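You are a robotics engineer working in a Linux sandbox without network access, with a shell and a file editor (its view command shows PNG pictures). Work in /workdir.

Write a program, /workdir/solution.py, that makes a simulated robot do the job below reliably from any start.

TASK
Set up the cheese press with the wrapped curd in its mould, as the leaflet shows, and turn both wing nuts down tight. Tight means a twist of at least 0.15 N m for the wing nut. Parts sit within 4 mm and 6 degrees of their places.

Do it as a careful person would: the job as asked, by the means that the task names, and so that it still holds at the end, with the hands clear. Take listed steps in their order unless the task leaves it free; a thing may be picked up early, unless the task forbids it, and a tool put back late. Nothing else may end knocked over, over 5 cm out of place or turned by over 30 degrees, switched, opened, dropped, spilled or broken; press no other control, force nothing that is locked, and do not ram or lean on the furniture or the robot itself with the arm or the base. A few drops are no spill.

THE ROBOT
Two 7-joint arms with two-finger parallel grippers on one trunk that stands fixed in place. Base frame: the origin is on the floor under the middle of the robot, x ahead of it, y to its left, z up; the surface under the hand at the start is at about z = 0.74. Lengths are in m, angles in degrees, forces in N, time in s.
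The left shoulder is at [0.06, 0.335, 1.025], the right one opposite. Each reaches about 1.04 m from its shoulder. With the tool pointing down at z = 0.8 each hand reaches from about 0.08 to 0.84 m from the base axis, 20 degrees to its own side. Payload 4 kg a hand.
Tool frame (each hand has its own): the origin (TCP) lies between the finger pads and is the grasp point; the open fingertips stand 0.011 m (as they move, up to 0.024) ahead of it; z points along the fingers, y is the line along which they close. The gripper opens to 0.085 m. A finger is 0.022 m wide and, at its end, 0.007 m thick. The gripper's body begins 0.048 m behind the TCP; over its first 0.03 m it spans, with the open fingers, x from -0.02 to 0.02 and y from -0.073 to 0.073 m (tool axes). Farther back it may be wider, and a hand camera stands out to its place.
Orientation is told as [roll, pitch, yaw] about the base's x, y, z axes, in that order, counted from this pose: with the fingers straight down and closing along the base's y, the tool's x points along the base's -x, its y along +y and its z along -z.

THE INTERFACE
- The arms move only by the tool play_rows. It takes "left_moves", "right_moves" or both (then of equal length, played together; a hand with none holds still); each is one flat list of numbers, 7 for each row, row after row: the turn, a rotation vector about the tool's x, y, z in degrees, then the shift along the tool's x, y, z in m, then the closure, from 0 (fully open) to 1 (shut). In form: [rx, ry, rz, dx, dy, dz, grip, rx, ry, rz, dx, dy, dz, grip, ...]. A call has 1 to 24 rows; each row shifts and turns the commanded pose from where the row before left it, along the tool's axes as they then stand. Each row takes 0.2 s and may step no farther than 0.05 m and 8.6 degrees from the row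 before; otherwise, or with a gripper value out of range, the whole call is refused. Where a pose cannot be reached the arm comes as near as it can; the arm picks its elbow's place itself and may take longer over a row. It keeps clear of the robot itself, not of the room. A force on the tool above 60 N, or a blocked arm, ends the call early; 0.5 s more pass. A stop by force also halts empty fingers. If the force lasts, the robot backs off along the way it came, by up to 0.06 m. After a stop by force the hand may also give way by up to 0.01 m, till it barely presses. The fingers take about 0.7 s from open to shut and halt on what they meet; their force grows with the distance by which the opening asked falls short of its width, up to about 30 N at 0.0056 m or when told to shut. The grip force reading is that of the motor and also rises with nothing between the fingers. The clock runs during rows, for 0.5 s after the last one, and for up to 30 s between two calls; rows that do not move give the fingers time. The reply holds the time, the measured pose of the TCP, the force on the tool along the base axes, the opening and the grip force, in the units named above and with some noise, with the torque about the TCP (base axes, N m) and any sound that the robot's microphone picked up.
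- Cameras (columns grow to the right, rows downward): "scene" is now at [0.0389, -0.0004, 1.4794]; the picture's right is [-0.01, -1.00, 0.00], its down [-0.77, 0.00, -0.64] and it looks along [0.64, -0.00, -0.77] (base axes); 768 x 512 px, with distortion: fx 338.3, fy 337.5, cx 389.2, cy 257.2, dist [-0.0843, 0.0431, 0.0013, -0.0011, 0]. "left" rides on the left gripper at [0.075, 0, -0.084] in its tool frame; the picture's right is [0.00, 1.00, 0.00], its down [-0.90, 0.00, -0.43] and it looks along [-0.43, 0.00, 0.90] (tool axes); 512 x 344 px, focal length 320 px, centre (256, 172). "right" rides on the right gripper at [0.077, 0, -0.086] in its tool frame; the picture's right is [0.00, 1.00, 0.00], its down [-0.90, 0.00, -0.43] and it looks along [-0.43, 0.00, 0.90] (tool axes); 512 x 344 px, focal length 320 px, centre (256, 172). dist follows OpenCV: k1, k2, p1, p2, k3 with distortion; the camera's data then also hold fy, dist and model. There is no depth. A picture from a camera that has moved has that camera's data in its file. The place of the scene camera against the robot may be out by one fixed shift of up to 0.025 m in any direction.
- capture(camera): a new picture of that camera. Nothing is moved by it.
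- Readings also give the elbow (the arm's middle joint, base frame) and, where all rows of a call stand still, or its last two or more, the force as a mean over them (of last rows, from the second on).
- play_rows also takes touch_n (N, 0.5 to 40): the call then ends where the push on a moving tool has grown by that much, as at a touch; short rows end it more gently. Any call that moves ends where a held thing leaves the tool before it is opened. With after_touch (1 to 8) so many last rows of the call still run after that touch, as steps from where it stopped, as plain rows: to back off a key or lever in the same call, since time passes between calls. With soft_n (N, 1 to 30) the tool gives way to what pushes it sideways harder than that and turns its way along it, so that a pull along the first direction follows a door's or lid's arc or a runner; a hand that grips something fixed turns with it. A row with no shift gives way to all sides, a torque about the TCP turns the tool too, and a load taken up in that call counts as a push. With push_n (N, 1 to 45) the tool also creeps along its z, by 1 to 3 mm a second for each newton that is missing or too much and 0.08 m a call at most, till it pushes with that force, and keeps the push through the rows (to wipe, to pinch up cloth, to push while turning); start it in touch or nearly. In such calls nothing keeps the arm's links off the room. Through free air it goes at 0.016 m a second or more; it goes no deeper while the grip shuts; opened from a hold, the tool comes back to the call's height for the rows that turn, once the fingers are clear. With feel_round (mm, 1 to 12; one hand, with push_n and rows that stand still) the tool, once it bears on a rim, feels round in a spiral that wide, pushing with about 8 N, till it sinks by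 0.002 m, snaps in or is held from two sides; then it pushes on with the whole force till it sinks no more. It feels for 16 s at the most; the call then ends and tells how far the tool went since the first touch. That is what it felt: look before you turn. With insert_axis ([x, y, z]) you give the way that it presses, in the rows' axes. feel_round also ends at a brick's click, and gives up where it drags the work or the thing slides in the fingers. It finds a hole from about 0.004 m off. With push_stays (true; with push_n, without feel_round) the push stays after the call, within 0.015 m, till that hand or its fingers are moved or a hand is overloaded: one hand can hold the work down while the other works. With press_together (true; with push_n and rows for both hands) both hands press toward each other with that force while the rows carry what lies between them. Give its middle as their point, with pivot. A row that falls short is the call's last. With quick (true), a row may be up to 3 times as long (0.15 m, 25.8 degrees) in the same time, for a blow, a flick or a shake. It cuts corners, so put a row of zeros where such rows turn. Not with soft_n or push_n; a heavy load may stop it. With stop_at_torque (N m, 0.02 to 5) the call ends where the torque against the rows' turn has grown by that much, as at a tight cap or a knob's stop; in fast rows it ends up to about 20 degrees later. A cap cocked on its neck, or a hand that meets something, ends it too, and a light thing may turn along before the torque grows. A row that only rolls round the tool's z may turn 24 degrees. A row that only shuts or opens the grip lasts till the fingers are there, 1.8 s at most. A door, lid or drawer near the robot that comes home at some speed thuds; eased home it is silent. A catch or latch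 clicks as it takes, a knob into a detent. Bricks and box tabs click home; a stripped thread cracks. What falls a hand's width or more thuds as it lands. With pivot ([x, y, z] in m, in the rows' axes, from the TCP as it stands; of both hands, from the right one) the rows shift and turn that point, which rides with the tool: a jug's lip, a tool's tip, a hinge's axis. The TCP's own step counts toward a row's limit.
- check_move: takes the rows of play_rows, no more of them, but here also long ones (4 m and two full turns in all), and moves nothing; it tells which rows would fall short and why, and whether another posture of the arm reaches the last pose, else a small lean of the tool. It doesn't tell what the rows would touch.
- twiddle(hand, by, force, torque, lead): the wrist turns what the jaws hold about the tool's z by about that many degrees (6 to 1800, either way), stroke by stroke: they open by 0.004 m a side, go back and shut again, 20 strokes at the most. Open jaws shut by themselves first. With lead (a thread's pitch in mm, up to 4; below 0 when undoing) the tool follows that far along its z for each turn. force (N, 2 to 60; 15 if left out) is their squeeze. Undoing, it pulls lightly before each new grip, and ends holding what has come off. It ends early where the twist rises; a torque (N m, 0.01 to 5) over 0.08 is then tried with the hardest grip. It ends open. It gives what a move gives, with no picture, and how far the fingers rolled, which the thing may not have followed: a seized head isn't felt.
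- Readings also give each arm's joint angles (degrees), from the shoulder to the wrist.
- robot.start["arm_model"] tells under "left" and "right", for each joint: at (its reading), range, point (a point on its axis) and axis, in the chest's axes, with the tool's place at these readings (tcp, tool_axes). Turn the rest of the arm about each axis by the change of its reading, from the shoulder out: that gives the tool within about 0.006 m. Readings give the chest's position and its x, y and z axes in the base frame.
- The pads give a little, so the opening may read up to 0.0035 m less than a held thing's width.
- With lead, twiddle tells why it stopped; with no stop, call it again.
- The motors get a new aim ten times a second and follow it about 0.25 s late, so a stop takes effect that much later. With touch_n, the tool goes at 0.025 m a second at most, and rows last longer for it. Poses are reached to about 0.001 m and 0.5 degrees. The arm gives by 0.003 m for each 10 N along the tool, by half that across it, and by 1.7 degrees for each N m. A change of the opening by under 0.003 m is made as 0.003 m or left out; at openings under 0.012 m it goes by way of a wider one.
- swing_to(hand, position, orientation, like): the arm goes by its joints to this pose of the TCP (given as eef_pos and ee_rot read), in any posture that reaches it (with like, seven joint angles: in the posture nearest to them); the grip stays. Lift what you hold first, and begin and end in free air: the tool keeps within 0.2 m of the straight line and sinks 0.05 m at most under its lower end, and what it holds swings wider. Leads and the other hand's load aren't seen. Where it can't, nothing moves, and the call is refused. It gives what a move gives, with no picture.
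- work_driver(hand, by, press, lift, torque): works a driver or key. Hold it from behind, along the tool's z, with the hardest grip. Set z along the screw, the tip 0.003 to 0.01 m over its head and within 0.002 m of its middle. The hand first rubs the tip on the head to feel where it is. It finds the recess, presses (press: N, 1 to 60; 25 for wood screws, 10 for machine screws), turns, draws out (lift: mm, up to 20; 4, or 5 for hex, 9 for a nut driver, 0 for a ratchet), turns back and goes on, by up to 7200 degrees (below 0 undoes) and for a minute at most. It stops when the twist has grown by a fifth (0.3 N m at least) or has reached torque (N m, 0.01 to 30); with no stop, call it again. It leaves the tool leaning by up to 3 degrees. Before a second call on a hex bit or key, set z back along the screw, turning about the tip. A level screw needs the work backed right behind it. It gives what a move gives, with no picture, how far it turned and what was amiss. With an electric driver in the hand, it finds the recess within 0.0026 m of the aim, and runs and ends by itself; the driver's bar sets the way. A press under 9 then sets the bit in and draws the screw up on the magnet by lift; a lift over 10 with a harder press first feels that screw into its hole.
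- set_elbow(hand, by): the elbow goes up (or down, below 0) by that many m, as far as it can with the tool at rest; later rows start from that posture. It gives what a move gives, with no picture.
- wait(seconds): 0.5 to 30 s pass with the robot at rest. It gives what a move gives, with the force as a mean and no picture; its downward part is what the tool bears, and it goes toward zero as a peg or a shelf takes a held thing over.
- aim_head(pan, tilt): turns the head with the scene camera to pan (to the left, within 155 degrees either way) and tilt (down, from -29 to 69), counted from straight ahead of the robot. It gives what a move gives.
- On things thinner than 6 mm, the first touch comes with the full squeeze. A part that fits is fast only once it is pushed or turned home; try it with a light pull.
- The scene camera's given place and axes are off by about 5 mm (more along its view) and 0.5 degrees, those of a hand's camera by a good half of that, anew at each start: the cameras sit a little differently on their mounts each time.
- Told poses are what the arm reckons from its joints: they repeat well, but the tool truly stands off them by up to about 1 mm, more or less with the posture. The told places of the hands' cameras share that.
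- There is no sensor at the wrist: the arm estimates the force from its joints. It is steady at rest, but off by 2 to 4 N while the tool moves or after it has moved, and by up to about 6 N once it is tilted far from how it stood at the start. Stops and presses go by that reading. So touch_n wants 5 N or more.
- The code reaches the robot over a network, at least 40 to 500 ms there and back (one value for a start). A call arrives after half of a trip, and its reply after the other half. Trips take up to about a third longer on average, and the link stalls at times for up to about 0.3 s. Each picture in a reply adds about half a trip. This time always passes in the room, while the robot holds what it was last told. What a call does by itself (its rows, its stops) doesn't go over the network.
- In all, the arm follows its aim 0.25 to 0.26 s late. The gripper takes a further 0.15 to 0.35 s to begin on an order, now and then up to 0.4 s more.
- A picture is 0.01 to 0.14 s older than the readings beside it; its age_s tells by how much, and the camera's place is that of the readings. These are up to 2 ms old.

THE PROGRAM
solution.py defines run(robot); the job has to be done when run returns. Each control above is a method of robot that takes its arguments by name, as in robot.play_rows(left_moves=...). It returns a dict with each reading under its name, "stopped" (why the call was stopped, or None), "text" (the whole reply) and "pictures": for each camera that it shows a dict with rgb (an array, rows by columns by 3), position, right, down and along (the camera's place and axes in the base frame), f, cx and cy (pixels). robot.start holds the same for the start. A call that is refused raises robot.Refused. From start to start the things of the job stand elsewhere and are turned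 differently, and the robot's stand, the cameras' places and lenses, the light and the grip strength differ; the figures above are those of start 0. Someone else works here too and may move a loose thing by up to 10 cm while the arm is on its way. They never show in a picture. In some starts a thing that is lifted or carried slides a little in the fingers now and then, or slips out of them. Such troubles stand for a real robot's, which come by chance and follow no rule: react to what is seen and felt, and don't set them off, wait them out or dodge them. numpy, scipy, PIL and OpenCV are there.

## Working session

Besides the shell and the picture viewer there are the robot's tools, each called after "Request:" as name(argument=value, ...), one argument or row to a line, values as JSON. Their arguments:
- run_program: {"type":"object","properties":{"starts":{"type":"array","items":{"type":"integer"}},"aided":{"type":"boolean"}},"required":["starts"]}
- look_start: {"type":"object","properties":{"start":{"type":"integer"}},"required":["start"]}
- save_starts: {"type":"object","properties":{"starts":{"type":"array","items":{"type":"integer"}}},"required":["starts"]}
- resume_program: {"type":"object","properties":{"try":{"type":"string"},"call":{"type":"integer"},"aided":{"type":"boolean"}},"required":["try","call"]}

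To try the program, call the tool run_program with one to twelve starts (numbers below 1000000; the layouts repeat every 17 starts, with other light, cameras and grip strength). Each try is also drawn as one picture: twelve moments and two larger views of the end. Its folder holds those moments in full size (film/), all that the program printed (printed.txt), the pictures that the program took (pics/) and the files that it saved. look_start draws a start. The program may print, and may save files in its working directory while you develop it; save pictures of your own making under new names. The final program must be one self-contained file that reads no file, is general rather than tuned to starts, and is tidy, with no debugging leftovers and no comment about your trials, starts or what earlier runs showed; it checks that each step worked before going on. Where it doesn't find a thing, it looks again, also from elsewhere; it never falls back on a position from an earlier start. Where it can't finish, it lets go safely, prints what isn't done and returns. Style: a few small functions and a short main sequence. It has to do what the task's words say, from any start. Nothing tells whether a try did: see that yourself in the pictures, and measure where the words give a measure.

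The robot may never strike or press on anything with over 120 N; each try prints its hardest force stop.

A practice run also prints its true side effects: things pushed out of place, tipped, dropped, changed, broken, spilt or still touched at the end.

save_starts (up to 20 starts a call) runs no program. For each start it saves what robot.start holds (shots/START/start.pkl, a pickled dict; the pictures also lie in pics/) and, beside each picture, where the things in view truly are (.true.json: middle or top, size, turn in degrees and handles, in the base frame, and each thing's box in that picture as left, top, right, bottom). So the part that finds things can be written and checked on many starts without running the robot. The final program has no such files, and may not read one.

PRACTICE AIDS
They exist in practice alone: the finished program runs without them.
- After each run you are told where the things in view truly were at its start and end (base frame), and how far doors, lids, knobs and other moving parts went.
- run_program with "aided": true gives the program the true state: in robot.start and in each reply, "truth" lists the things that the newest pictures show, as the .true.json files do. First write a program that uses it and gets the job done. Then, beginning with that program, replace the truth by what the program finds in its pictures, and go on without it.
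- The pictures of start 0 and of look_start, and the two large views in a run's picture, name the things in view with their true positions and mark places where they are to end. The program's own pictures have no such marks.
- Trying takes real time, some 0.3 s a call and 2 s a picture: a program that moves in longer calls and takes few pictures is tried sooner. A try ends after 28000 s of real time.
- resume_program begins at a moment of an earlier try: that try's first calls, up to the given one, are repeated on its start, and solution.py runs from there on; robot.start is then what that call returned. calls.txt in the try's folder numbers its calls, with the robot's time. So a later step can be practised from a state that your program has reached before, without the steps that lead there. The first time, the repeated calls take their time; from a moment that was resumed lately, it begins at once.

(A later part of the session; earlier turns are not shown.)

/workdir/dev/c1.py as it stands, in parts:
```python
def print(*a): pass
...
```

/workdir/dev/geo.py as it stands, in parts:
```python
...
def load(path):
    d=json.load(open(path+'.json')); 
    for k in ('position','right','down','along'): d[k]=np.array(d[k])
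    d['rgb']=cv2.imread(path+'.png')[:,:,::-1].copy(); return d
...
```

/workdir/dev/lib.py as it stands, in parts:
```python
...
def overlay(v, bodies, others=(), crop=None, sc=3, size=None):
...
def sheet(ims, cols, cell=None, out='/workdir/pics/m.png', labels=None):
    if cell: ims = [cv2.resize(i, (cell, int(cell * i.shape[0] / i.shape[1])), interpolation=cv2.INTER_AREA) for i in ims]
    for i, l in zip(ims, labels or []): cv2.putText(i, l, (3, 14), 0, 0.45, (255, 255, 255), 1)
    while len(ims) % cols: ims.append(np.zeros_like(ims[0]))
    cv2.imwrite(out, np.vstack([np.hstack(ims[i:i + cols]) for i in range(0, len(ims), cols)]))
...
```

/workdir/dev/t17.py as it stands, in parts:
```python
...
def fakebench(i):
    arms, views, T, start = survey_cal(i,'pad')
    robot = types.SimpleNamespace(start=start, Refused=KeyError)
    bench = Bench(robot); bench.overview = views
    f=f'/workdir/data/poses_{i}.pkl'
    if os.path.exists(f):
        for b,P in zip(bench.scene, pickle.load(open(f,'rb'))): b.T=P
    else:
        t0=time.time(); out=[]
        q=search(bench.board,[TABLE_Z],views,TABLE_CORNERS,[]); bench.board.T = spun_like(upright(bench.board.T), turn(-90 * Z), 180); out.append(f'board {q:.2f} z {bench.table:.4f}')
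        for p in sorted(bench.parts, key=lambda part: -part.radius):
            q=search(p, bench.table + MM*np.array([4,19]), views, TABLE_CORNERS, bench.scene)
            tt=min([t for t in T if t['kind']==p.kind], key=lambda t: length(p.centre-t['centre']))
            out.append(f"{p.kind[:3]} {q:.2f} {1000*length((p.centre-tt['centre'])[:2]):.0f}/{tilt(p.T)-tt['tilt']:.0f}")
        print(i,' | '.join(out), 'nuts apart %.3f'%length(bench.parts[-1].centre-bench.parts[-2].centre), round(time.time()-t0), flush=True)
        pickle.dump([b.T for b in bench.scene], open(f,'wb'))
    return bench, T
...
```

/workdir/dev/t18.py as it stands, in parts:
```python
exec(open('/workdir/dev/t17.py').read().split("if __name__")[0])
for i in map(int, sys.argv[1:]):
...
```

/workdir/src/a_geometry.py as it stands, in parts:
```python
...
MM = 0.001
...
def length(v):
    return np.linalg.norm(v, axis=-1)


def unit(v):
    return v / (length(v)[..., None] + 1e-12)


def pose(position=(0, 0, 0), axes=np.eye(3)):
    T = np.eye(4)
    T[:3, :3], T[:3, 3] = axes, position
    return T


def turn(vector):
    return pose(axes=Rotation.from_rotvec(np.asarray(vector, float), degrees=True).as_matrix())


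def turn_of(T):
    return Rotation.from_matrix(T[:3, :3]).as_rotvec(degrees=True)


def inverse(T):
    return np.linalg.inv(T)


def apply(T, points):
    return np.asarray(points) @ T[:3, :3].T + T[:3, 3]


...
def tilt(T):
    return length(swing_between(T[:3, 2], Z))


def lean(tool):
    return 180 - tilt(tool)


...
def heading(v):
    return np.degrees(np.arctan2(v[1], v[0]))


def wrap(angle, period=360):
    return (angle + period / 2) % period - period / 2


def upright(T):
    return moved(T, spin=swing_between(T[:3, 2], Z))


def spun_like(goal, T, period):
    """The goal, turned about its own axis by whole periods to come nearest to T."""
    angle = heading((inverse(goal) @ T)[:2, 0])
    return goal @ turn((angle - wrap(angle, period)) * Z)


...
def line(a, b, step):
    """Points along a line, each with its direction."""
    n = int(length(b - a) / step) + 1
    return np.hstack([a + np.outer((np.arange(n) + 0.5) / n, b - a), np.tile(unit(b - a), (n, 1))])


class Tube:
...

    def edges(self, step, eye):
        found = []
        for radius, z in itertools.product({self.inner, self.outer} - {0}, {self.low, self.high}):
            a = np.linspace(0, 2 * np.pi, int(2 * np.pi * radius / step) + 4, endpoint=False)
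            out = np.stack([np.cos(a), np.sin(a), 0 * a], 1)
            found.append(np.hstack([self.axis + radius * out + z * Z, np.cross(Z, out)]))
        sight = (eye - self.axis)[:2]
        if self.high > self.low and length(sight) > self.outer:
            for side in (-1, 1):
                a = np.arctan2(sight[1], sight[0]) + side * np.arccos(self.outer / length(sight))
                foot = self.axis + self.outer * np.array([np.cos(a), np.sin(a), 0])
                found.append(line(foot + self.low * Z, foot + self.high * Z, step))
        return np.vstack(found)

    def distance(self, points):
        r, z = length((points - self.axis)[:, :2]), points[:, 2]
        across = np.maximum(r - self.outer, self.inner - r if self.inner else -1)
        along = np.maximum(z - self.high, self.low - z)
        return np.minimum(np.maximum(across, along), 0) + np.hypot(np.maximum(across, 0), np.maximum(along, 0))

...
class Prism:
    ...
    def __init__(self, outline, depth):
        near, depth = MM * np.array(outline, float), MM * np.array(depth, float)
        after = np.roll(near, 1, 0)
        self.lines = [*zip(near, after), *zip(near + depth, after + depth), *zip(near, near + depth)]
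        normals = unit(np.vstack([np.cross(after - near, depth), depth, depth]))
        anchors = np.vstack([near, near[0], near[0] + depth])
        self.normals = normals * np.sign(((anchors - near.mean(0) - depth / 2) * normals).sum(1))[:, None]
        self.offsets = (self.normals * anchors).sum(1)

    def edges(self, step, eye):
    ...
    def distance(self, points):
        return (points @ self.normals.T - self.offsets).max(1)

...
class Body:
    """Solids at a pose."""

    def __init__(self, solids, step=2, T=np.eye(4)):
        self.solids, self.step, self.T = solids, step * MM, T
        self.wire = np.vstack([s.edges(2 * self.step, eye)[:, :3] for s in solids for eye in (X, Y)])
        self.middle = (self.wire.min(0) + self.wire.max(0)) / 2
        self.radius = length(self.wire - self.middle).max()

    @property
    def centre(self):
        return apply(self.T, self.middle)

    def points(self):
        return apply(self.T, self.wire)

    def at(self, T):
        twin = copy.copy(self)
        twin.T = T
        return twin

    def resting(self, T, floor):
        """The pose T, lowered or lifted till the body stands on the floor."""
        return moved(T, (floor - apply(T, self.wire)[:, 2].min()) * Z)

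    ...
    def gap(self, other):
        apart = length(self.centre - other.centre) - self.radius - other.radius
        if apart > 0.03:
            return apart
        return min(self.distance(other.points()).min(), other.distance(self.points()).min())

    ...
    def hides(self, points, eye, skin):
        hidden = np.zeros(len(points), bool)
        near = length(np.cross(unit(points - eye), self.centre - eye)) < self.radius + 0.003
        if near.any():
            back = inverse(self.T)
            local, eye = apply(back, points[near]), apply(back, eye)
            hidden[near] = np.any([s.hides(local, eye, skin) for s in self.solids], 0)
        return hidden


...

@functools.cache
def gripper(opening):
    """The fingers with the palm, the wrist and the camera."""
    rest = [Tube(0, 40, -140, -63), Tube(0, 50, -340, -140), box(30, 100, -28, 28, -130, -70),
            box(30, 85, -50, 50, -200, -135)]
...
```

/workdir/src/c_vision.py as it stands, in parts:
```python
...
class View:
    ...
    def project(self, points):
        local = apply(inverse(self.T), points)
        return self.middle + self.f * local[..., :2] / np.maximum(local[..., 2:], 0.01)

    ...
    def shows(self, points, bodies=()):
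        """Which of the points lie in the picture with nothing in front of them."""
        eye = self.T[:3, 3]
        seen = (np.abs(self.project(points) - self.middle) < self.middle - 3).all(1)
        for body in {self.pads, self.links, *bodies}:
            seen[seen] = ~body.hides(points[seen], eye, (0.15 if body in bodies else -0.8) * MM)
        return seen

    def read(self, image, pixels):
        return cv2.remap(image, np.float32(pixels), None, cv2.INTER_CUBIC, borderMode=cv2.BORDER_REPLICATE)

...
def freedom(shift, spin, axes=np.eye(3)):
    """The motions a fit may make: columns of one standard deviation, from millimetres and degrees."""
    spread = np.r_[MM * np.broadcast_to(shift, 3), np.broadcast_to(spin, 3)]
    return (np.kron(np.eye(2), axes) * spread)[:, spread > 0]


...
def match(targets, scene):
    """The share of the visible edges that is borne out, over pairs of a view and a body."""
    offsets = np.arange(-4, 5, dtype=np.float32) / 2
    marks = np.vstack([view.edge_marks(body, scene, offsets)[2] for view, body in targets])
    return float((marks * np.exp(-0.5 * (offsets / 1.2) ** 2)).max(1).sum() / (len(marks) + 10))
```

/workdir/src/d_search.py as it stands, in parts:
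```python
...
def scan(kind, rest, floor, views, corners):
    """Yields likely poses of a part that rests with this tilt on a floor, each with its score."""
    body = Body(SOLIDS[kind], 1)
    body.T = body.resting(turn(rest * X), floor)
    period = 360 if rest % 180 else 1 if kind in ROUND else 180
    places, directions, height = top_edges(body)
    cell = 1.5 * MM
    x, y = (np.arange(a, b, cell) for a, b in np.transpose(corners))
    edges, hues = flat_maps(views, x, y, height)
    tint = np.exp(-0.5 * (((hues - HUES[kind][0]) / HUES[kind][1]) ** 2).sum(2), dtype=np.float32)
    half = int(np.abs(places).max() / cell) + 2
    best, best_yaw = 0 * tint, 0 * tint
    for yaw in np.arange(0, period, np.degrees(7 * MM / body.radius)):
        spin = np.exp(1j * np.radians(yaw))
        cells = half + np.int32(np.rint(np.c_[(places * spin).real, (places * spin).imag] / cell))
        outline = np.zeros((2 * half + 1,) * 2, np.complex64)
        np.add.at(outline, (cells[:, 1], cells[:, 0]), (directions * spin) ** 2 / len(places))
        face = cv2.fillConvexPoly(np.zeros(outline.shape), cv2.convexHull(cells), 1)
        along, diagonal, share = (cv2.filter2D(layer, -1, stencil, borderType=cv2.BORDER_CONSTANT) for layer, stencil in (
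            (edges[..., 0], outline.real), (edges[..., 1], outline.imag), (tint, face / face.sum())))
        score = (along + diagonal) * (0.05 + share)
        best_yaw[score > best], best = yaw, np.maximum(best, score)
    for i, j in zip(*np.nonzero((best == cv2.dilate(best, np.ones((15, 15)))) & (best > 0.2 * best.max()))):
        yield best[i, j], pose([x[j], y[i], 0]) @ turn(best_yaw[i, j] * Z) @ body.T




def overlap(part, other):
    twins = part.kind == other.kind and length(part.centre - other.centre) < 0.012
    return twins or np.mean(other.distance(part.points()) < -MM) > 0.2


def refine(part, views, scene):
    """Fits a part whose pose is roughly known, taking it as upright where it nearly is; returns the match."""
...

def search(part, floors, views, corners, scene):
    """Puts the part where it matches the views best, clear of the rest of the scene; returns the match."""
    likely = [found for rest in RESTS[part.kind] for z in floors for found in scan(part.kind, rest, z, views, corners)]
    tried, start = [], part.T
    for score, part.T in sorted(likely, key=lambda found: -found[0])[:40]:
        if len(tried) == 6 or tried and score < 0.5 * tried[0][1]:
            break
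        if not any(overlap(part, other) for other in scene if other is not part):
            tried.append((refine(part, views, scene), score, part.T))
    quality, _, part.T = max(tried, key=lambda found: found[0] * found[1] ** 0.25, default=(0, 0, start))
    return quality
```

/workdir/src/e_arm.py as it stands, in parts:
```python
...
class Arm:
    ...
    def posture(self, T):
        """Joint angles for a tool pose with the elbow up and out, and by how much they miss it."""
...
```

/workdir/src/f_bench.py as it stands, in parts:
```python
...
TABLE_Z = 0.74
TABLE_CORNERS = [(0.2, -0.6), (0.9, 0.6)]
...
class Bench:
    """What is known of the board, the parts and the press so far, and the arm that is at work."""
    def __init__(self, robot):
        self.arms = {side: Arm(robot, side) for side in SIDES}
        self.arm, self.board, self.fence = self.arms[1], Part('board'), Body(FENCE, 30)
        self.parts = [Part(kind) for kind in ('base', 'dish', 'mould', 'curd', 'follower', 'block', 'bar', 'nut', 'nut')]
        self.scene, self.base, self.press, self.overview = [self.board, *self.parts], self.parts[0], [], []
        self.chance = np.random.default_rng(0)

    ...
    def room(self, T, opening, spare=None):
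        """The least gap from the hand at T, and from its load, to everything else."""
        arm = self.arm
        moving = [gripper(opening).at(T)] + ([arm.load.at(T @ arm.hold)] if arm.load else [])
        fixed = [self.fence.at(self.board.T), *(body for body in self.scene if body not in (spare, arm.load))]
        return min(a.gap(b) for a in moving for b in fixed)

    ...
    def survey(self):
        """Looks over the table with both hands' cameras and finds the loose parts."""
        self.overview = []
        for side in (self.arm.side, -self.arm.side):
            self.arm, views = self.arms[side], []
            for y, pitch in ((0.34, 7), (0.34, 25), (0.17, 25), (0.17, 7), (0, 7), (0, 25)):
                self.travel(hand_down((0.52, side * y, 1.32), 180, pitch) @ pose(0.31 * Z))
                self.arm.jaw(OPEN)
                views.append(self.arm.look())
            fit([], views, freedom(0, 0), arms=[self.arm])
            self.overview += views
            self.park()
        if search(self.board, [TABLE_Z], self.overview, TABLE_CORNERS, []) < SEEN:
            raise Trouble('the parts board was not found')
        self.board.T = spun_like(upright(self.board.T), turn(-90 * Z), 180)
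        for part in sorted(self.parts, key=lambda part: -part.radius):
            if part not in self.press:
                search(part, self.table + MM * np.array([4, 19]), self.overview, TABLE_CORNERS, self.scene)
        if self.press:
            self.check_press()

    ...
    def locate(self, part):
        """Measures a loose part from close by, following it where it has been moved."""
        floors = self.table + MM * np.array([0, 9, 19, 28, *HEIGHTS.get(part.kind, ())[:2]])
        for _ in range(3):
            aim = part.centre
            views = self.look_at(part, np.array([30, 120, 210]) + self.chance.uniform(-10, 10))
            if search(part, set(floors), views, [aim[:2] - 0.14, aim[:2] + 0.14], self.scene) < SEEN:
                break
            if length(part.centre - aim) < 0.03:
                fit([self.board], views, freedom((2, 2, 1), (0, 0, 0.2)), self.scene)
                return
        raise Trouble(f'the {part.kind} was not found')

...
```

View /workdir/pics/m.png

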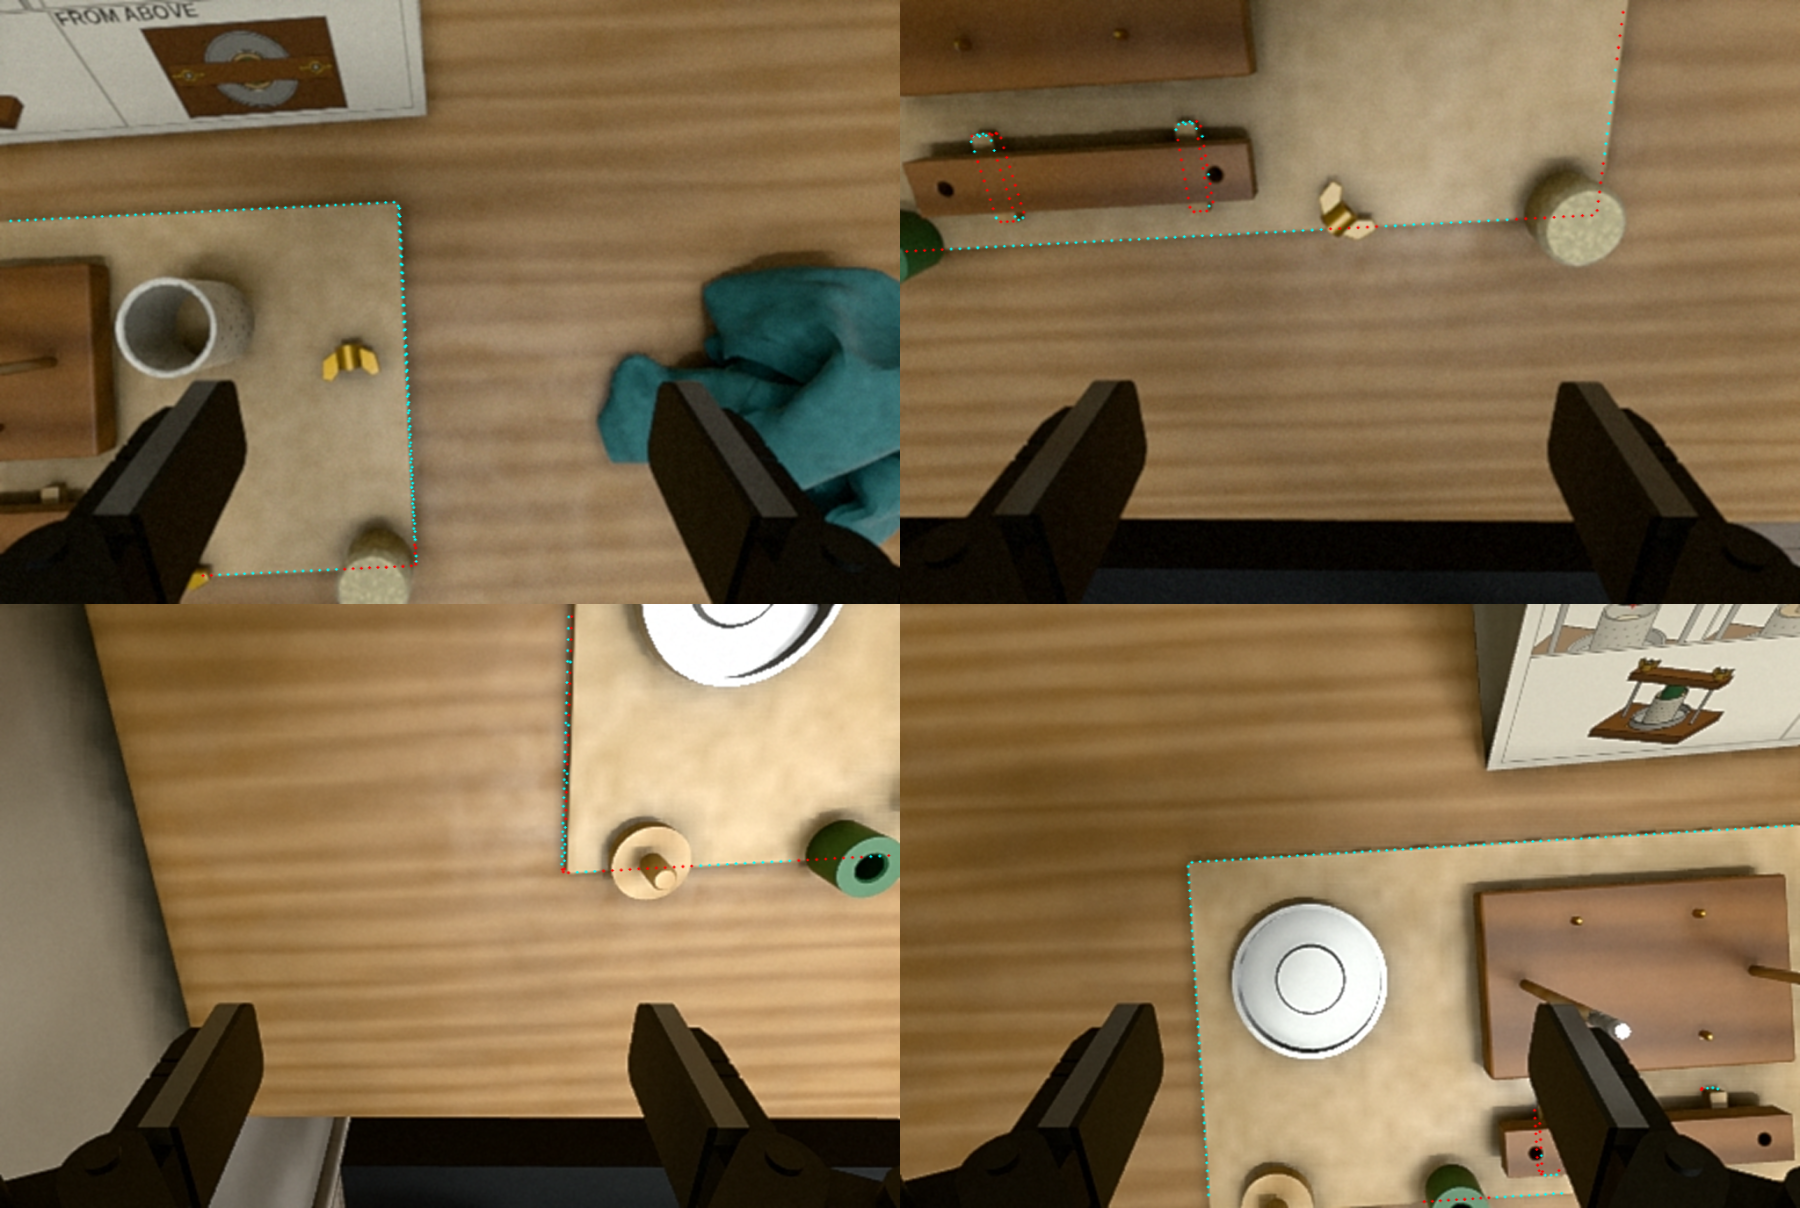

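```bash
cd /workdir; rm -f data/poses_*; python - <<'E'
d=open('src/d_search.py').read()
d=d[:d.index("def search(")]+'''def search(part, floors, views, corners, scene):
    """Puts the part where it matches the views best, clear of the rest of the scene; returns the match."""
    best = (0, part.T)
    for rest in RESTS[part.kind]:
        likely = [found for floor in floors for found in scan(part.kind, rest, floor, views, corners)]
        tried = []
        for score, share, part.T in sorted(likely, key=lambda found: -found[0])[:30]:
            if len(tried) == 3 or tried and score < 0.6 * tried[0]:
                break
            if not any(overlap(part, other) for other in scene if other is not part):
                tried.append(score)
                quality = refine(part, views, scene) * min(1, 0.6 + 2 * share) - 0.03 * (rest != RESTS[part.kind][0])
                if quality > best[0] and not any(overlap(part, other) for other in scene if other is not part):
                    best = (quality, part.T)
    quality, part.T = best
    return quality


'''
d=d.replace("best, best_yaw = 0 * tint, 0 * tint","best = np.zeros((*tint.shape, 3))")
d=d.replace('''        best_yaw[score > best], best = yaw, np.maximum(best, score)
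    for i, j in zip(*np.nonzero((best == cv2.dilate(best, np.ones((15, 15)))) & (best > 0.2 * best.max()))):
        yield best[i, j], pose([x[j], y[i], 0]) @ turn(best_yaw[i, j] * Z) @ body.T
''','''        better = score > best[..., 0]
        best[better] = np.c_[score[better], share[better], np.full(better.sum(), yaw)]
    score, share, yaw = cv2.split(best)
    for i, j in zip(*np.nonzero((score == cv2.dilate(score, np.ones((15, 15)))) & (score > 0.2 * score.max()))):
        yield score[i, j], share[i, j], pose([x[j], y[i], 0]) @ turn(yaw[i, j] * Z) @ body.T
''')
d=d.replace("each with its score.","each with its score and the\n    share of its face that has the part's colour.")
d=d.replace("twins = part.kind == other.kind and","twins = part.solids is other.solids and")
open('src/d_search.py','w').write(d)
f=open('src/f_bench.py').read()
f=f.replace('''    @property
    def table(self):
        return self.board.T[2, 3]

''','')
f=f.replace("self.table","TABLE_Z")
f=f.replace("[self.board, *self.parts]","[self.board, self.fence, *self.parts]")
f=f.replace("fixed = [self.fence.at(self.board.T), *(body for body in self.scene if body not in (spare, arm.load))]\n        return min(a.gap(b) for a in moving for b in fixed)","return min(a.gap(b) for a in moving for b in self.scene if b not in (spare, arm.load))")
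f=f.replace('''        self.board.T = spun_like(upright(self.board.T), turn(-90 * Z), 180)
''','''        fit([self.board], self.overview, freedom(2, (0, 0, 0.3)), arms=list(self.arms.values()))
        self.board.T = self.fence.T = self.board.resting(spun_like(upright(self.board.T), turn(-90 * Z), 180), TABLE_Z)
''').replace("freedom((2, 2, 1), (0, 0, 0.2))","freedom((2, 2, 0), (0, 0, 0.2))")
open('src/f_bench.py','w').write(f)
t=open('dev/t17.py').read()
t=t.replace("bench.board.T = spun_like(upright(bench.board.T), turn(-90 * Z), 180); out.append(f'board {q:.2f} z {bench.table:.4f}')","self=bench; fit([self.board], self.overview, freedom(2, (0, 0, 0.3)), arms=list(arms.values())); self.board.T = self.fence.T = self.board.resting(spun_like(upright(self.board.T), turn(-90 * Z), 180), TABLE_Z); out.append(f'board {q:.2f}')").replace('bench.table','TABLE_Z')
open('dev/t17.py','w').write(t)
E
grep -n "def edges" -A4 src/a_geometry.py | tail -6
export OMP_NUM_THREADS=1 OPENBLAS_NUM_THREADS=1; timeout 560 python -m cProfile -s tottime dev/t17.py 0 | head -30 & timeout 560 python dev/t17.py 8 3; wait
```

```text
--
213:    def edges(self, eye):
214-        """Points and directions of all edges and of the outlines that an eye sees of the round sides."""
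215-        found = np.vstack([s.edges(self.step, apply(inverse(self.T), eye)) for s in self.solids])
216-        return apply(self.T, found[:, :3]), found[:, 3:] @ self.T[:3, :3].T
217-
8 board 0.54 | bas 0.79 0/0 | bar 0.87 0/0 | dis 0.76 1/0 | mou 0.24 455/0 | fol 0.69 1/0 | cur 0.56 1/0 | blo 0.89 1/0 | nut 0.63 0/2 | nut 0.47 0/-11 nuts apart 0.324 142
0 board 0.51 | bas 0.82 1/0 | bar 0.84 0/0 | dis 0.73 0/0 | mou 0.71 0/0 | fol 0.70 1/0 | cur 0.56 1/0 | blo 0.89 1/0 | nut 0.63 0/-6 | nut 0.63 0/-3 nuts apart 0.184 163
         35340814 function calls (35326173 primitive calls) in 164.306 seconds

   Ordered by: internal time

   ncalls  tottime  percall  cumtime  percall filename:lineno(function)
     2997   73.253    0.024   73.253    0.024 {filter2D}
     1974   12.120    0.006   12.120    0.006 {warpPerspective}
  1133589    8.963    0.000    8.963    0.000 {method 'reduce' of 'numpy.ufunc' objects}
     1974    5.822    0.003    5.822    0.003 {built-in method numpy._core._multiarray_umath.c_einsum}
     4916    5.297    0.001  103.213    0.021 src:500(scan)
      468    4.235    0.009    6.130    0.013 src:417(best_motion)
   708200    3.679    0.000    7.976    0.000 _linalg.py:2623(norm)
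   155381    2.851    0.000    9.684    0.000 numeric.py:1556(cross)
    66000    2.551    0.000    5.949    0.000 src:168(hides)
   959763    2.467    0.000    3.892    0.000 numeric.py:1420(normalize_axis_tuple)
   179190    2.285    0.000   10.410    0.000 src:106(line)
    13827    2.224    0.000    2.224    0.000 {remap}
    33651    1.873    0.000    4.836    0.000 src:139(hides)
       47    1.806    0.038   22.481    0.478 src:473(flat_maps)
     8260    1.769    0.000   50.990    0.006 src:383(edge_marks)
   466143    1.660    0.000    6.171    0.000 numeric.py:1482(moveaxis)
    14198    1.517    0.000    8.029    0.001 src:119(edges)
   101785    1.465    0.000   23.750    0.000 src:218(hides)
     1344    1.455    0.001    1.455    0.001 {Sobel}
   238252    1.401    0.000    1.444    0.000 src:54(apply)
   179190    1.117    0.000    1.922    0.000 _shape_base_impl.py:1211(tile)
   289466    1.106    0.000    3.990    0.000 src:32(unit)
     8274    1.051    0.000   25.420    0.003 src:372(shows)
      686    0.900    0.001    0.900    0.001 {merge}
3 board 0.56 | bas 0.79 1/0 | bar 0.86 1/0 | dis 0.74 1/0 | mou 0.81 0/0 | fol 0.63 1/-3 | cur 0.53 1/0 | blo 0.90 1/0 | nut 0.64 1/-6 | nut 0.47 2/20 nuts apart 0.201 135
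```

```bash
cd /workdir; python - <<'E'
a=open('src/a_geometry.py').read()
a=a.replace('''    def edges(self, step, eye):
        found = []
        for radius''','''    @functools.cache
    def rings(self, step):
        found = []
        for radius''').replace('''np.cross(Z, out)]))
        sight = (eye - self.axis)[:2]
''','''np.cross(Z, out)]))
        return np.vstack(found)

    def edges(self, step, eye):
        found, sight = [self.rings(step)], (eye - self.axis)[:2]
''')
a=a.replace('''    def edges(self, step, eye):
        return np.vstack([line(a, b, step) for a, b in self.lines])
''','''    def edges(self, step, eye):
        if step not in self.wires:
            self.wires[step] = np.vstack([line(a, b, step) for a, b in self.lines])
        return self.wires[step]
''').replace("        self.offsets = (self.normals * anchors).sum(1)\n","        self.offsets, self.wires = (self.normals * anchors).sum(1), {}\n")
a=a.replace("    return np.linalg.norm(v, axis=-1)","    return np.sqrt(np.einsum('...i,...i', v, v))")
a=a.replace('''        near = length(np.cross(unit(points - eye), self.centre - eye)) < self.radius + 0.003
''','''        sight = self.centre - eye
        near = sight @ sight - (unit(points - eye) @ sight) ** 2 < (self.radius + 0.003) ** 2
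''')
open('src/a_geometry.py','w').write(a)
d=open('src/d_search.py').read()
d=d.replace("def search(part, floors, views, corners, scene):","def search(part, floors, views, corners, scene, enough=0.45):")
d=d.replace("    for rest in RESTS[part.kind]:\n        likely","    for rest in RESTS[part.kind]:\n        if best[0] > enough:\n            break\n        likely")
open('src/d_search.py','w').write(d)
f=open('src/f_bench.py').read()
f=f.replace("aim[:2] + 0.14], self.scene)","aim[:2] + 0.14], self.scene, 0.75)")
open('src/f_bench.py','w').write(f)
E
cat > dev/t18.py <<'E'
exec(open('/workdir/dev/t17.py').read().split("if __name__")[0])
bench,T = fakebench(8); p=bench.parts[2]
print([t for t in T if t['kind'] in('mould','board')]); print(bench.board.T)
C=sorted(scan('mould',0,.744,bench.overview,TABLE_CORNERS), key=lambda c:-c[0])[:3]
for s,sh,p.T in C:
    print(s,sh,p.T[:3,3],[round(float(np.mean(o.distance(p.points())<-MM)),2) for o in bench.scene])
    print(refine(p,bench.overview,bench.scene),p.T[:3,3],[round(float(np.mean(o.distance(p.points())<-MM)),2) for o in bench.scene])
E
python dev/t18.py
```

```text
[{'name': 'cheese mould', 'centre': [0.735, -0.164, 0.782], 'size': [0.059, 0.059, 0.066], 'yaw': -72.0, 'tilt': 0, 'foot_top_z': [0.749, 0.815], 'kind': 'mould'}, {'name': 'cheese press parts board', 'centre': [0.597, 0.014, 0.749], 'size': [0.62, 0.26, 0.019], 'yaw': -86.0, 'tilt': 0, 'foot_top_z': [0.74, 0.759], 'kind': 'board'}]
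[[ 0.0784  0.9969 -0.      0.5966]
 [-0.9969  0.0784 -0.      0.0141]
 [-0.      0.      1.      0.74  ]
 [ 0.      0.      0.      1.    ]]
0.2966300845146179 0.32527410984039307 [ 0.7355 -0.1635  0.744 ] [0.24, 0.0, 0.0, 0.0, 0.0, 0.0, 0.0, 0.0, 0.0, 0.0, 0.0]
0.8317969441413879 [ 0.7353 -0.1643  0.7476] [0.23, 0.0, 0.0, 0.0, 0.0, 0.0, 0.0, 0.0, 0.0, 0.0, 0.0]
0.15666866302490234 0.7930254340171814 [0.6245 0.2685 0.744 ] [0.43, 0.0, 0.0, 0.01, 0.0, 0.0, 0.0, 0.0, 0.0, 0.0, 0.0]
0.1950996220111847 [0.6294 0.2734 0.7434] [0.35, 0.0, 0.0, 0.0, 0.0, 0.0, 0.0, 0.0, 0.0, 0.0, 0.0]
0.13764382898807526 0.8971385955810547 [0.626 0.252 0.744] [0.43, 0.0, 0.0, 0.01, 0.0, 0.0, 0.0, 0.0, 0.0, 0.0, 0.0]
0.1944032907485962 [0.6232 0.2488 0.7465] [0.42, 0.0, 0.0, 0.0, 0.0, 0.0, 0.0, 0.0, 0.0, 0.0, 0.0]
```

```bash
cd /workdir; rm -f data/poses_*; sed -i 's/other.distance(part.points()) < -MM) > 0.2/other.distance(part.points() + 6 * MM * Z) < -MM) > 0.2/' src/d_search.py
export OMP_NUM_THREADS=1 OPENBLAS_NUM_THREADS=1; (python dev/t17.py 0 1 2 3 4 5 6 7 8 > /tmp/a.txt 2>&1 & python dev/t17.py 9 10 11 12 13 14 15 16 > /tmp/b.txt 2>&1; wait); cat /tmp/a.txt /tmp/b.txt
```

```text
Still running in the background as job /tmp/bash_jobs.1000/aa23966a2506 (pid 4645).
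```

```bash
cd /workdir; cat > dev/tail.py <<'E'


# ---- dev wrapper
import pickle, time, traceback, builtins, os
np.set_printoptions(precision=4, suppress=True, linewidth=200)
class Dev:
    calls = 0; clock = 0; truth = []; pics = []; bench = None; t0 = time.time(); states = {}; last = None; cpu = 0
def log(*a):
    with open('log.txt', 'a') as f: builtins.print(f'[{Dev.calls} {Dev.clock:.0f}s p{len(Dev.pics)}]', *a, file=f)
def print(*a):
    log('PRINT', *a); builtins.print(f'[{Dev.calls}]', *(str(x)[:150] for x in a))
class Spy:
    def __init__(s, robot): s._r = robot; s.start = robot.start; s.Refused = robot.Refused
    def __getattr__(s, name):
        def call(**kw):
            Dev.calls += 1
            r = getattr(s._r, name)(**kw); Dev.clock = r.get('clock', Dev.clock); Dev.last = r
            if name == 'capture': Dev.truth = r.get('truth', [])
            if name == 'check_move' and 'fall short' in r['text']: log('SHORT', r['text'][:300])
            odd = [l for l in r['text'].split('\n') if l and not any(k in l for k in ('_eef', '_ee_', '_contact', '_torque:', '_gripper', '_joint', '_elbow', 'chest', 'head pan', 'clock', 'allow', 'mean force', 'every row', 'picture'))]
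            if odd and name not in ('capture', 'check_move'): log('   ', name, ' | '.join(odd)[:300])
            return r
        return call
def vs(part):
    ts = [t for t in Dev.truth if t['name'].split()[-1] == part.kind]
    s = f'{part.kind} {part.T[:3, 3]} tilt {tilt(part.T):.1f} yaw {heading(part.T[:2, 0]):.1f}'
    if ts:
        t = min(ts, key=lambda t: length(part.centre - t['centre']))
        s += f" ERR {np.round(1000 * (part.centre - t['centre']), 1)} foot {1000 * (part.points()[:, 2].min() - t['foot_top_z'][0]):.1f} true tilt {t['tilt']} yaw {t['yaw']}"
    return s
def hook(owner, name, after):
    f = owner[name] if isinstance(owner, dict) else getattr(owner, name)
    def g(*a, **k):
        t = time.process_time(); r = f(*a, **k); after(r, time.process_time() - t, *a, **k); return r
    g.__name__ = name
    owner.__setitem__(name, g) if isinstance(owner, dict) else setattr(owner, name, g)
G = globals()
def state():
    b = Dev.bench
    return dict(poses=[p.T for p in b.scene], press=[b.parts.index(p) for p in b.press], side=b.arm.side, offsets=[p.offset for p in b.parts],
                lens={s: a.lens for s, a in b.arms.items()}, opening={s: a.opening for s, a in b.arms.items()}, clock=Dev.clock, calls=Dev.calls)
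def on_look(v, dt, arm):
    Dev.pics.append(dict(arm=arm.name, T=arm.T, width=arm.width, told=v.told, f=v.f, truth=Dev.truth, state=state(), load=arm.load and Dev.bench.parts.index(arm.load)))
hook(Arm, 'look', on_look)
hook(Bench, '__init__', lambda r, dt, b, robot: setattr(Dev, 'bench', b))
hook(G, 'search', lambda r, dt, part, *a, **k: log(f'search {r:.2f} {dt:.0f}s', vs(part)))
def on_fit(r, dt, bodies, views, motions, scene=(), arms=()):
    if arms or (bodies and Dev.bench.press and bodies[0] is Dev.bench.base and len(bodies) == len(Dev.bench.press)) or len(views) == 1:
        log(f'  fit {r:.2f} n{len(bodies)} v{len(views)}', vs(bodies[0]) if bodies else '', *(f'lens {a.name} {np.round(a.lens[:3, 3] * 1000, 1)} {np.round(turn_of(a.lens), 2)}' for a in arms))
hook(G, 'fit', on_fit)
def on_press_check(views, dt, b):
    for p in b.press[1:]: log(f'  press {match([(v, p) for v in views], b.scene):.2f} rel {np.round(1000 * apply(inverse(b.base.T), p.T[:3, 3]), 1)}', vs(p))
hook(Bench, 'check_press', on_press_check)
hook(G, 'seated', lambda r, dt, b, p: log('seated', r, np.round(1000 * apply(inverse(b.base.T), p.T[:3, 3]), 1), vs(p)) if length(p.T[:2, 3] - b.base.T[:2, 3]) < 0.1 else None)
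def on_plan(way, dt, b, part, grips, ends):
    log(f'plan {part.kind} {dt:.0f}s', b.arm.name, *(() if not way else (f'grip {GRIPS[part.kind].index(way[0])}', *(f'| {T[:3, 3]} lean {lean(T):.0f} q {np.round(b.arm.posture(T)[0])}' for T in way[1:]))))
hook(G, 'plan', on_plan)
def force(arm): return np.array(Dev.last.get(arm.name + '_contact_force', []))
hook(Arm, 'lower', lambda r, dt, arm, T, **k: log(f'lower ends {1000 * r:.1f} above; z {arm.T[2, 3]:.4f} F {force(arm)} q {np.round(arm.joints)}'))
hook(Arm, 'jaw', lambda r, dt, arm, o: log(f'jaw {o:.4f} width {arm.width:.4f} gf {Dev.last.get(arm.name + "_gripper_force")}') if o < 0.084 else None)
hook(Bench, 'check_hold', lambda r, dt, b, v: log('  hold', np.round(1000 * b.arm.hold[:3, 3], 1), np.round(turn_of(b.arm.hold), 1), 'w', b.arm.width))
_persist = persist
def persist(bench, step, *what):
    Dev.states[Dev.calls] = state(); log('=====', step.__name__, *(getattr(w, 'kind', w) for w in what), 'real', round(time.time() - Dev.t0), 'cpu', round(time.process_time()))
    pickle.dump(dict(pics=Dev.pics, states=Dev.states, start={k: v for k, v in bench.arm.robot.start.items() if k != 'pictures'}), open('dev.pkl', 'wb'))
    return _persist(bench, step, *what)
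def restore(robot, path, calls):
    D = pickle.load(open(path, 'rb')); S = D['states'][calls]
    robot.start = {**D['start'], **robot.start}; Dev.calls = calls
    b = Bench(robot)
    for p, T in zip(b.scene, S['poses']): p.T = T
    for p, o in zip(b.parts, S['offsets']): p.offset = o
    for s, a in b.arms.items(): a.lens, a.opening = S['lens'][s], S['opening'][s]
    b.press, b.arm = [b.parts[i] for i in S['press']], b.arms[S['side']]
    return b
_run = run
def run(robot):
    spy = Spy(robot)
    try: G.get('experiment', _run)(spy)
    except Exception:
        log(traceback.format_exc()); builtins.print(traceback.format_exc()[-600:])
    log('END real', round(time.time() - Dev.t0), 'cpu', round(time.process_time()))
    pickle.dump(dict(pics=Dev.pics, states=Dev.states, start={k: v for k, v in spy.start.items() if k != 'pictures'}), open('dev.pkl', 'wb'))
E
cat > mk.sh <<'E'
#!/bin/bash
# usage: mk.sh [final | experiment.py]
cd /workdir
cat src/[a-z]_*.py > solution.py
[ "$1" = final ] && exit 0
cat dev/tail.py $1 >> solution.py
python -m py_compile solution.py
E
chmod +x mk.sh
cat /tmp/a.txt /tmp/b.txt
```

```text
0 board 0.51 | bas 0.82 1/0 | bar 0.84 0/0 | dis 0.73 0/0 | mou 0.80 0/0 | fol 0.70 1/0 | cur 0.56 1/0 | blo 0.89 1/0 | nut 0.63 0/-6 | nut 0.63 0/-3 nuts apart 0.184 66
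1 board 0.56 | bas 0.77 0/0 | bar 0.83 0/0 | dis 0.68 1/0 | mou 0.85 1/0 | fol 0.56 1/0 | cur 0.60 0/0 | blo 0.88 1/0 | nut 0.65 1/1 | nut 0.65 0/-2 nuts apart 0.098 62
2 board 0.55 | bas 0.74 1/0 | bar 0.88 1/0 | dis 0.74 1/0 | mou 0.80 0/0 | fol 0.65 1/-3 | cur 0.47 0/0 | blo 0.90 1/0 | nut 0.54 1/4 | nut 0.36 158/-77 nuts apart 0.160 80
3 board 0.56 | bas 0.79 1/0 | bar 0.86 1/0 | dis 0.74 1/0 | mou 0.85 0/0 | fol 0.63 1/-3 | cur 0.54 1/0 | blo 0.90 1/0 | nut 0.64 1/-6 | nut 0.63 199/77 nuts apart 0.354 65
4 board 0.55 | bas 0.81 1/0 | bar 0.85 1/4 | dis 0.72 0/0 | mou 0.88 0/0 | fol 0.75 0/0 | cur 0.62 1/0 | blo 0.92 0/0 | nut 0.73 0/4 | nut 0.67 1/-1 nuts apart 0.351 61
5 board 0.50 | bas 0.74 0/0 | bar 0.79 0/0 | dis 0.70 1/0 | mou 0.74 0/0 | fol 0.63 1/0 | cur 0.44 0/0 | blo 0.86 1/0 | nut 0.52 0/2 | nut 0.48 1/1 nuts apart 0.093 69
6 board 0.55 | bas 0.79 1/0 | bar 0.89 1/0 | dis 0.75 1/0 | mou 0.81 1/0 | fol 0.72 1/0 | cur 0.59 1/0 | blo 0.92 1/0 | nut 0.69 0/-1 | nut 0.66 1/-1 nuts apart 0.136 60
7 board 0.54 | bas 0.76 1/-0 | bar 0.86 1/0 | dis 0.71 1/0 | mou 0.81 0/0 | fol 0.63 1/0 | cur 0.56 1/0 | blo 0.85 1/-0 | nut 0.66 1/-1 | nut 0.59 1/-5 nuts apart 0.175 59
8 board 0.54 | bas 0.79 0/0 | bar 0.87 0/0 | dis 0.76 1/0 | mou 0.83 0/0 | fol 0.69 1/0 | cur 0.56 1/0 | blo 0.89 1/0 | nut 0.63 0/2 | nut 0.47 0/-11 nuts apart 0.324 64
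9 board 0.59 | bas 0.81 1/0 | bar 0.89 1/0 | dis 0.74 0/0 | mou 0.79 1/0 | fol 0.72 1/0 | cur 0.62 1/0 | blo 0.91 1/-0 | nut 0.71 1/-1 | nut 0.63 0/0 nuts apart 0.218 65
10 board 0.61 | bas 0.77 1/0 | bar 0.85 1/0 | dis 0.71 1/0 | mou 0.78 1/-0 | fol 0.63 1/0 | cur 0.44 2/0 | blo 0.89 1/0 | nut 0.61 2/-1 | nut 0.56 1/2 nuts apart 0.209 69
11 board 0.45 | bas 0.76 1/0 | bar 0.81 1/4 | dis 0.76 1/0 | mou 0.82 0/0 | fol 0.69 1/0 | cur 0.64 0/0 | blo 0.86 1/0 | nut 0.67 0/-0 | nut 0.65 1/1 nuts apart 0.110 67
12 board 0.51 | bas 0.80 1/0 | bar 0.89 0/0 | dis 0.74 1/0 | mou 0.82 0/0 | fol 0.70 1/-0 | cur 0.61 0/0 | blo 0.89 1/0 | nut 0.65 1/-6 | nut 0.62 1/-4 nuts apart 0.174 63
13 board 0.59 | bas 0.78 1/0 | bar 0.85 1/0 | dis 0.76 1/1 | mou 0.88 0/0 | fol 0.72 1/0 | cur 0.60 1/0 | blo 0.90 0/0 | nut 0.64 0/0 | nut 0.62 1/-3 nuts apart 0.121 60
14 board 0.50 | bas 0.64 1/0 | bar 0.70 3/7 | dis 0.65 2/0 | mou 0.79 1/0 | fol 0.51 2/-2 | cur 0.57 1/0 | blo 0.76 1/-0 | nut 0.67 1/2 | nut 0.58 1/-2 nuts apart 0.299 63
15 board 0.55 | bas 0.78 0/0 | bar 0.80 0/0 | dis 0.78 1/0 | mou 0.81 0/0 | fol 0.70 0/-1 | cur 0.56 0/0 | blo 0.89 1/0 | nut 0.57 1/1 | nut 0.63 0/6 nuts apart 0.119 58
16 board 0.60 | bas 0.71 2/0 | bar 0.81 1/4 | dis 0.74 0/0 | mou 0.31 483/75 | fol 0.74 1/0 | cur 0.53 2/0 | blo 0.87 1/0 | nut 0.61 2/-2 | nut 0.63 1/3 nuts apart 0.163 65
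```

```bash
cd /workdir; cat > dev/t20.py <<'E'
exec(open('/workdir/dev/lib.py').read())
for i in range(17):
    D = pickle.load(open(f'/workdir/data/survey_{i}.pkl', 'rb')); T={}
    for e in D['log']:
        for t in e['truth']: T[t['name']]=t
    b=T['cheese press parts board']; B=pose(b['centre'])@turn(b['yaw']*Z)
    s=''
    for n,t in T.items():
        if n.split()[-1] not in SOLIDS or 'mould' in n or 'base' in n: 
            p=apply(inverse(B),t['centre']); s+=f" | {n[-12:]} {p[0]:.3f} {p[1]:.3f} y{wrap(t['yaw']-b['yaw']):.0f}"+(f" {t['size']} {t['foot_top_z'][1]}" if 'leaf' in n or i==0 else '')
    print(i,s)
E
python dev/t20.py
cat > dev/t18.py <<'E'
exec(open('/workdir/dev/t17.py').read().split("if __name__")[0])
ims=[]
for i,k in ((2,-1),(3,-1),(16,2)):
    bench,T = fakebench(i); p=bench.parts[k]; tt=[t for t in T if t['kind']==p.kind]
    V=sorted(bench.overview,key=lambda v: length(v.project(p.centre)-v.middle)+1000*(not v.shows(p.centre[None])[0]))
    ims.append(overlay(V[0],[p],bench.scene,crop=p,size=45,sc=4))
    t=max(tt,key=lambda t: length(bench.parts[-2].centre-t['centre'])); q=p.at(pose(t['centre'])@pose(-p.middle))
    V=sorted(bench.overview,key=lambda v: length(v.project(q.centre)-v.middle)+1000*(not v.shows(q.centre[None])[0]))
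    ims+= [overlay(v,[],crop=q,size=45,sc=4) for v in V[:3]]
    for rest in RESTS[p.kind]:
        C=sorted([c for z in (.744,.759) for c in scan(p.kind, rest, z, bench.overview, TABLE_CORNERS)], key=lambda c:-c[0])[:7]
        print(i,p.kind,rest,' '.join(f"{c[0]:.2f}/{c[1]:.2f}@({c[2][0,3]:.2f},{c[2][1,3]:.2f}){'*' if length((p.at(c[2]).centre-t['centre'])[:2])<.015 else ''}" for c in C))
sheet(ims,4)
E
python dev/t18.py
```

```text
2 nut 90 0.28/0.44@(0.41,-0.05) 0.18/0.40@(0.42,-0.05) 0.13/0.39@(0.43,-0.04) 0.10/0.37@(0.44,-0.04) 0.09/0.22@(0.49,-0.28)* 0.09/0.24@(0.48,-0.28)* 0.09/0.20@(0.55,0.09)
2 nut 0 0.48/0.51@(0.54,0.00) 0.48/0.50@(0.54,-0.00) 0.47/0.48@(0.54,0.03) 0.46/0.49@(0.55,0.03) 0.41/0.44@(0.55,0.06) 0.40/0.41@(0.54,0.06) 0.35/0.38@(0.53,-0.06)
2 nut 135 0.21/0.43@(0.42,-0.05) 0.16/0.40@(0.43,-0.05) 0.16/0.41@(0.43,-0.04) 0.09/0.15@(0.64,-0.48) 0.08/0.14@(0.64,-0.47) 0.08/0.20@(0.55,0.09) 0.08/0.18@(0.81,-0.19)
2 nut 180 0.34/0.50@(0.54,-0.01) 0.34/0.51@(0.55,-0.01) 0.34/0.50@(0.55,0.01) 0.33/0.49@(0.54,-0.03) 0.33/0.48@(0.54,0.03) 0.29/0.44@(0.54,0.06) 0.29/0.38@(0.75,0.60)
2 nut 45 0.15/0.38@(0.43,-0.05) 0.14/0.41@(0.43,-0.05) 0.12/0.34@(0.45,-0.04) 0.10/0.30@(0.44,-0.04) 0.09/0.24@(0.49,-0.28)* 0.07/0.31@(0.74,0.58) 0.07/0.17@(0.55,-0.08)
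3 nut 90 0.15/0.28@(0.57,-0.27) 0.13/0.35@(0.47,-0.11)* 0.11/0.24@(0.54,0.09) 0.10/0.21@(0.58,-0.27) 0.10/0.22@(0.54,0.09) 0.09/0.34@(0.48,-0.11)* 0.08/0.20@(0.54,-0.08)
3 nut 0 0.51/0.55@(0.53,0.03) 0.51/0.57@(0.53,-0.00) 0.51/0.57@(0.53,-0.00) 0.51/0.51@(0.53,0.03) 0.43/0.46@(0.53,0.06) 0.41/0.47@(0.53,0.06) 0.41/0.43@(0.53,-0.06)
3 nut 135 0.20/0.43@(0.46,-0.11)* 0.19/0.31@(0.57,-0.27) 0.16/0.40@(0.45,-0.10)* 0.10/0.24@(0.53,0.09) 0.09/0.18@(0.53,0.33) 0.08/0.18@(0.69,0.10) 0.08/0.21@(0.69,0.11)
3 nut 180 0.37/0.55@(0.53,0.03) 0.36/0.55@(0.53,-0.00) 0.36/0.56@(0.54,-0.00) 0.35/0.51@(0.53,-0.03) 0.31/0.45@(0.53,0.06) 0.30/0.45@(0.53,0.06) 0.29/0.44@(0.53,-0.06)
3 nut 45 0.13/0.42@(0.47,-0.11)* 0.09/0.25@(0.57,-0.27) 0.08/0.34@(0.44,-0.10)* 0.07/0.21@(0.55,0.08) 0.07/0.20@(0.55,-0.07) 0.07/0.32@(0.75,0.58) 0.07/0.29@(0.47,-0.10)
16 mould 0 0.43/0.66@(0.81,-0.21)* 0.24/0.93@(0.70,0.28) 0.21/0.95@(0.71,0.28) 0.16/0.44@(0.80,-0.20)* 0.07/0.50@(0.71,0.31)
16 mould 90 0.46/0.96@(0.68,0.28) 0.46/0.96@(0.75,0.28) 0.46/0.92@(0.75,0.28) 0.43/0.97@(0.72,0.28) 0.43/0.97@(0.65,0.28) 0.43/0.92@(0.68,0.28) 0.39/0.94@(0.72,0.28)Traceback (most recent call last):
  File "/workdir/dev/t20.py", line 10, in <module>
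    p=apply(inverse(B),t['centre']); s+=f" | {n[-12:]} {p[0]:.3f} {p[1]:.3f} y{wrap(t['yaw']-b['yaw']):.0f}"+(f" {t['size']} {t['foot_top_z'][1]}" if 'leaf' in n or i==0 else '')
                                                                                    ~^^^^^^^
KeyError: 'yaw'
```

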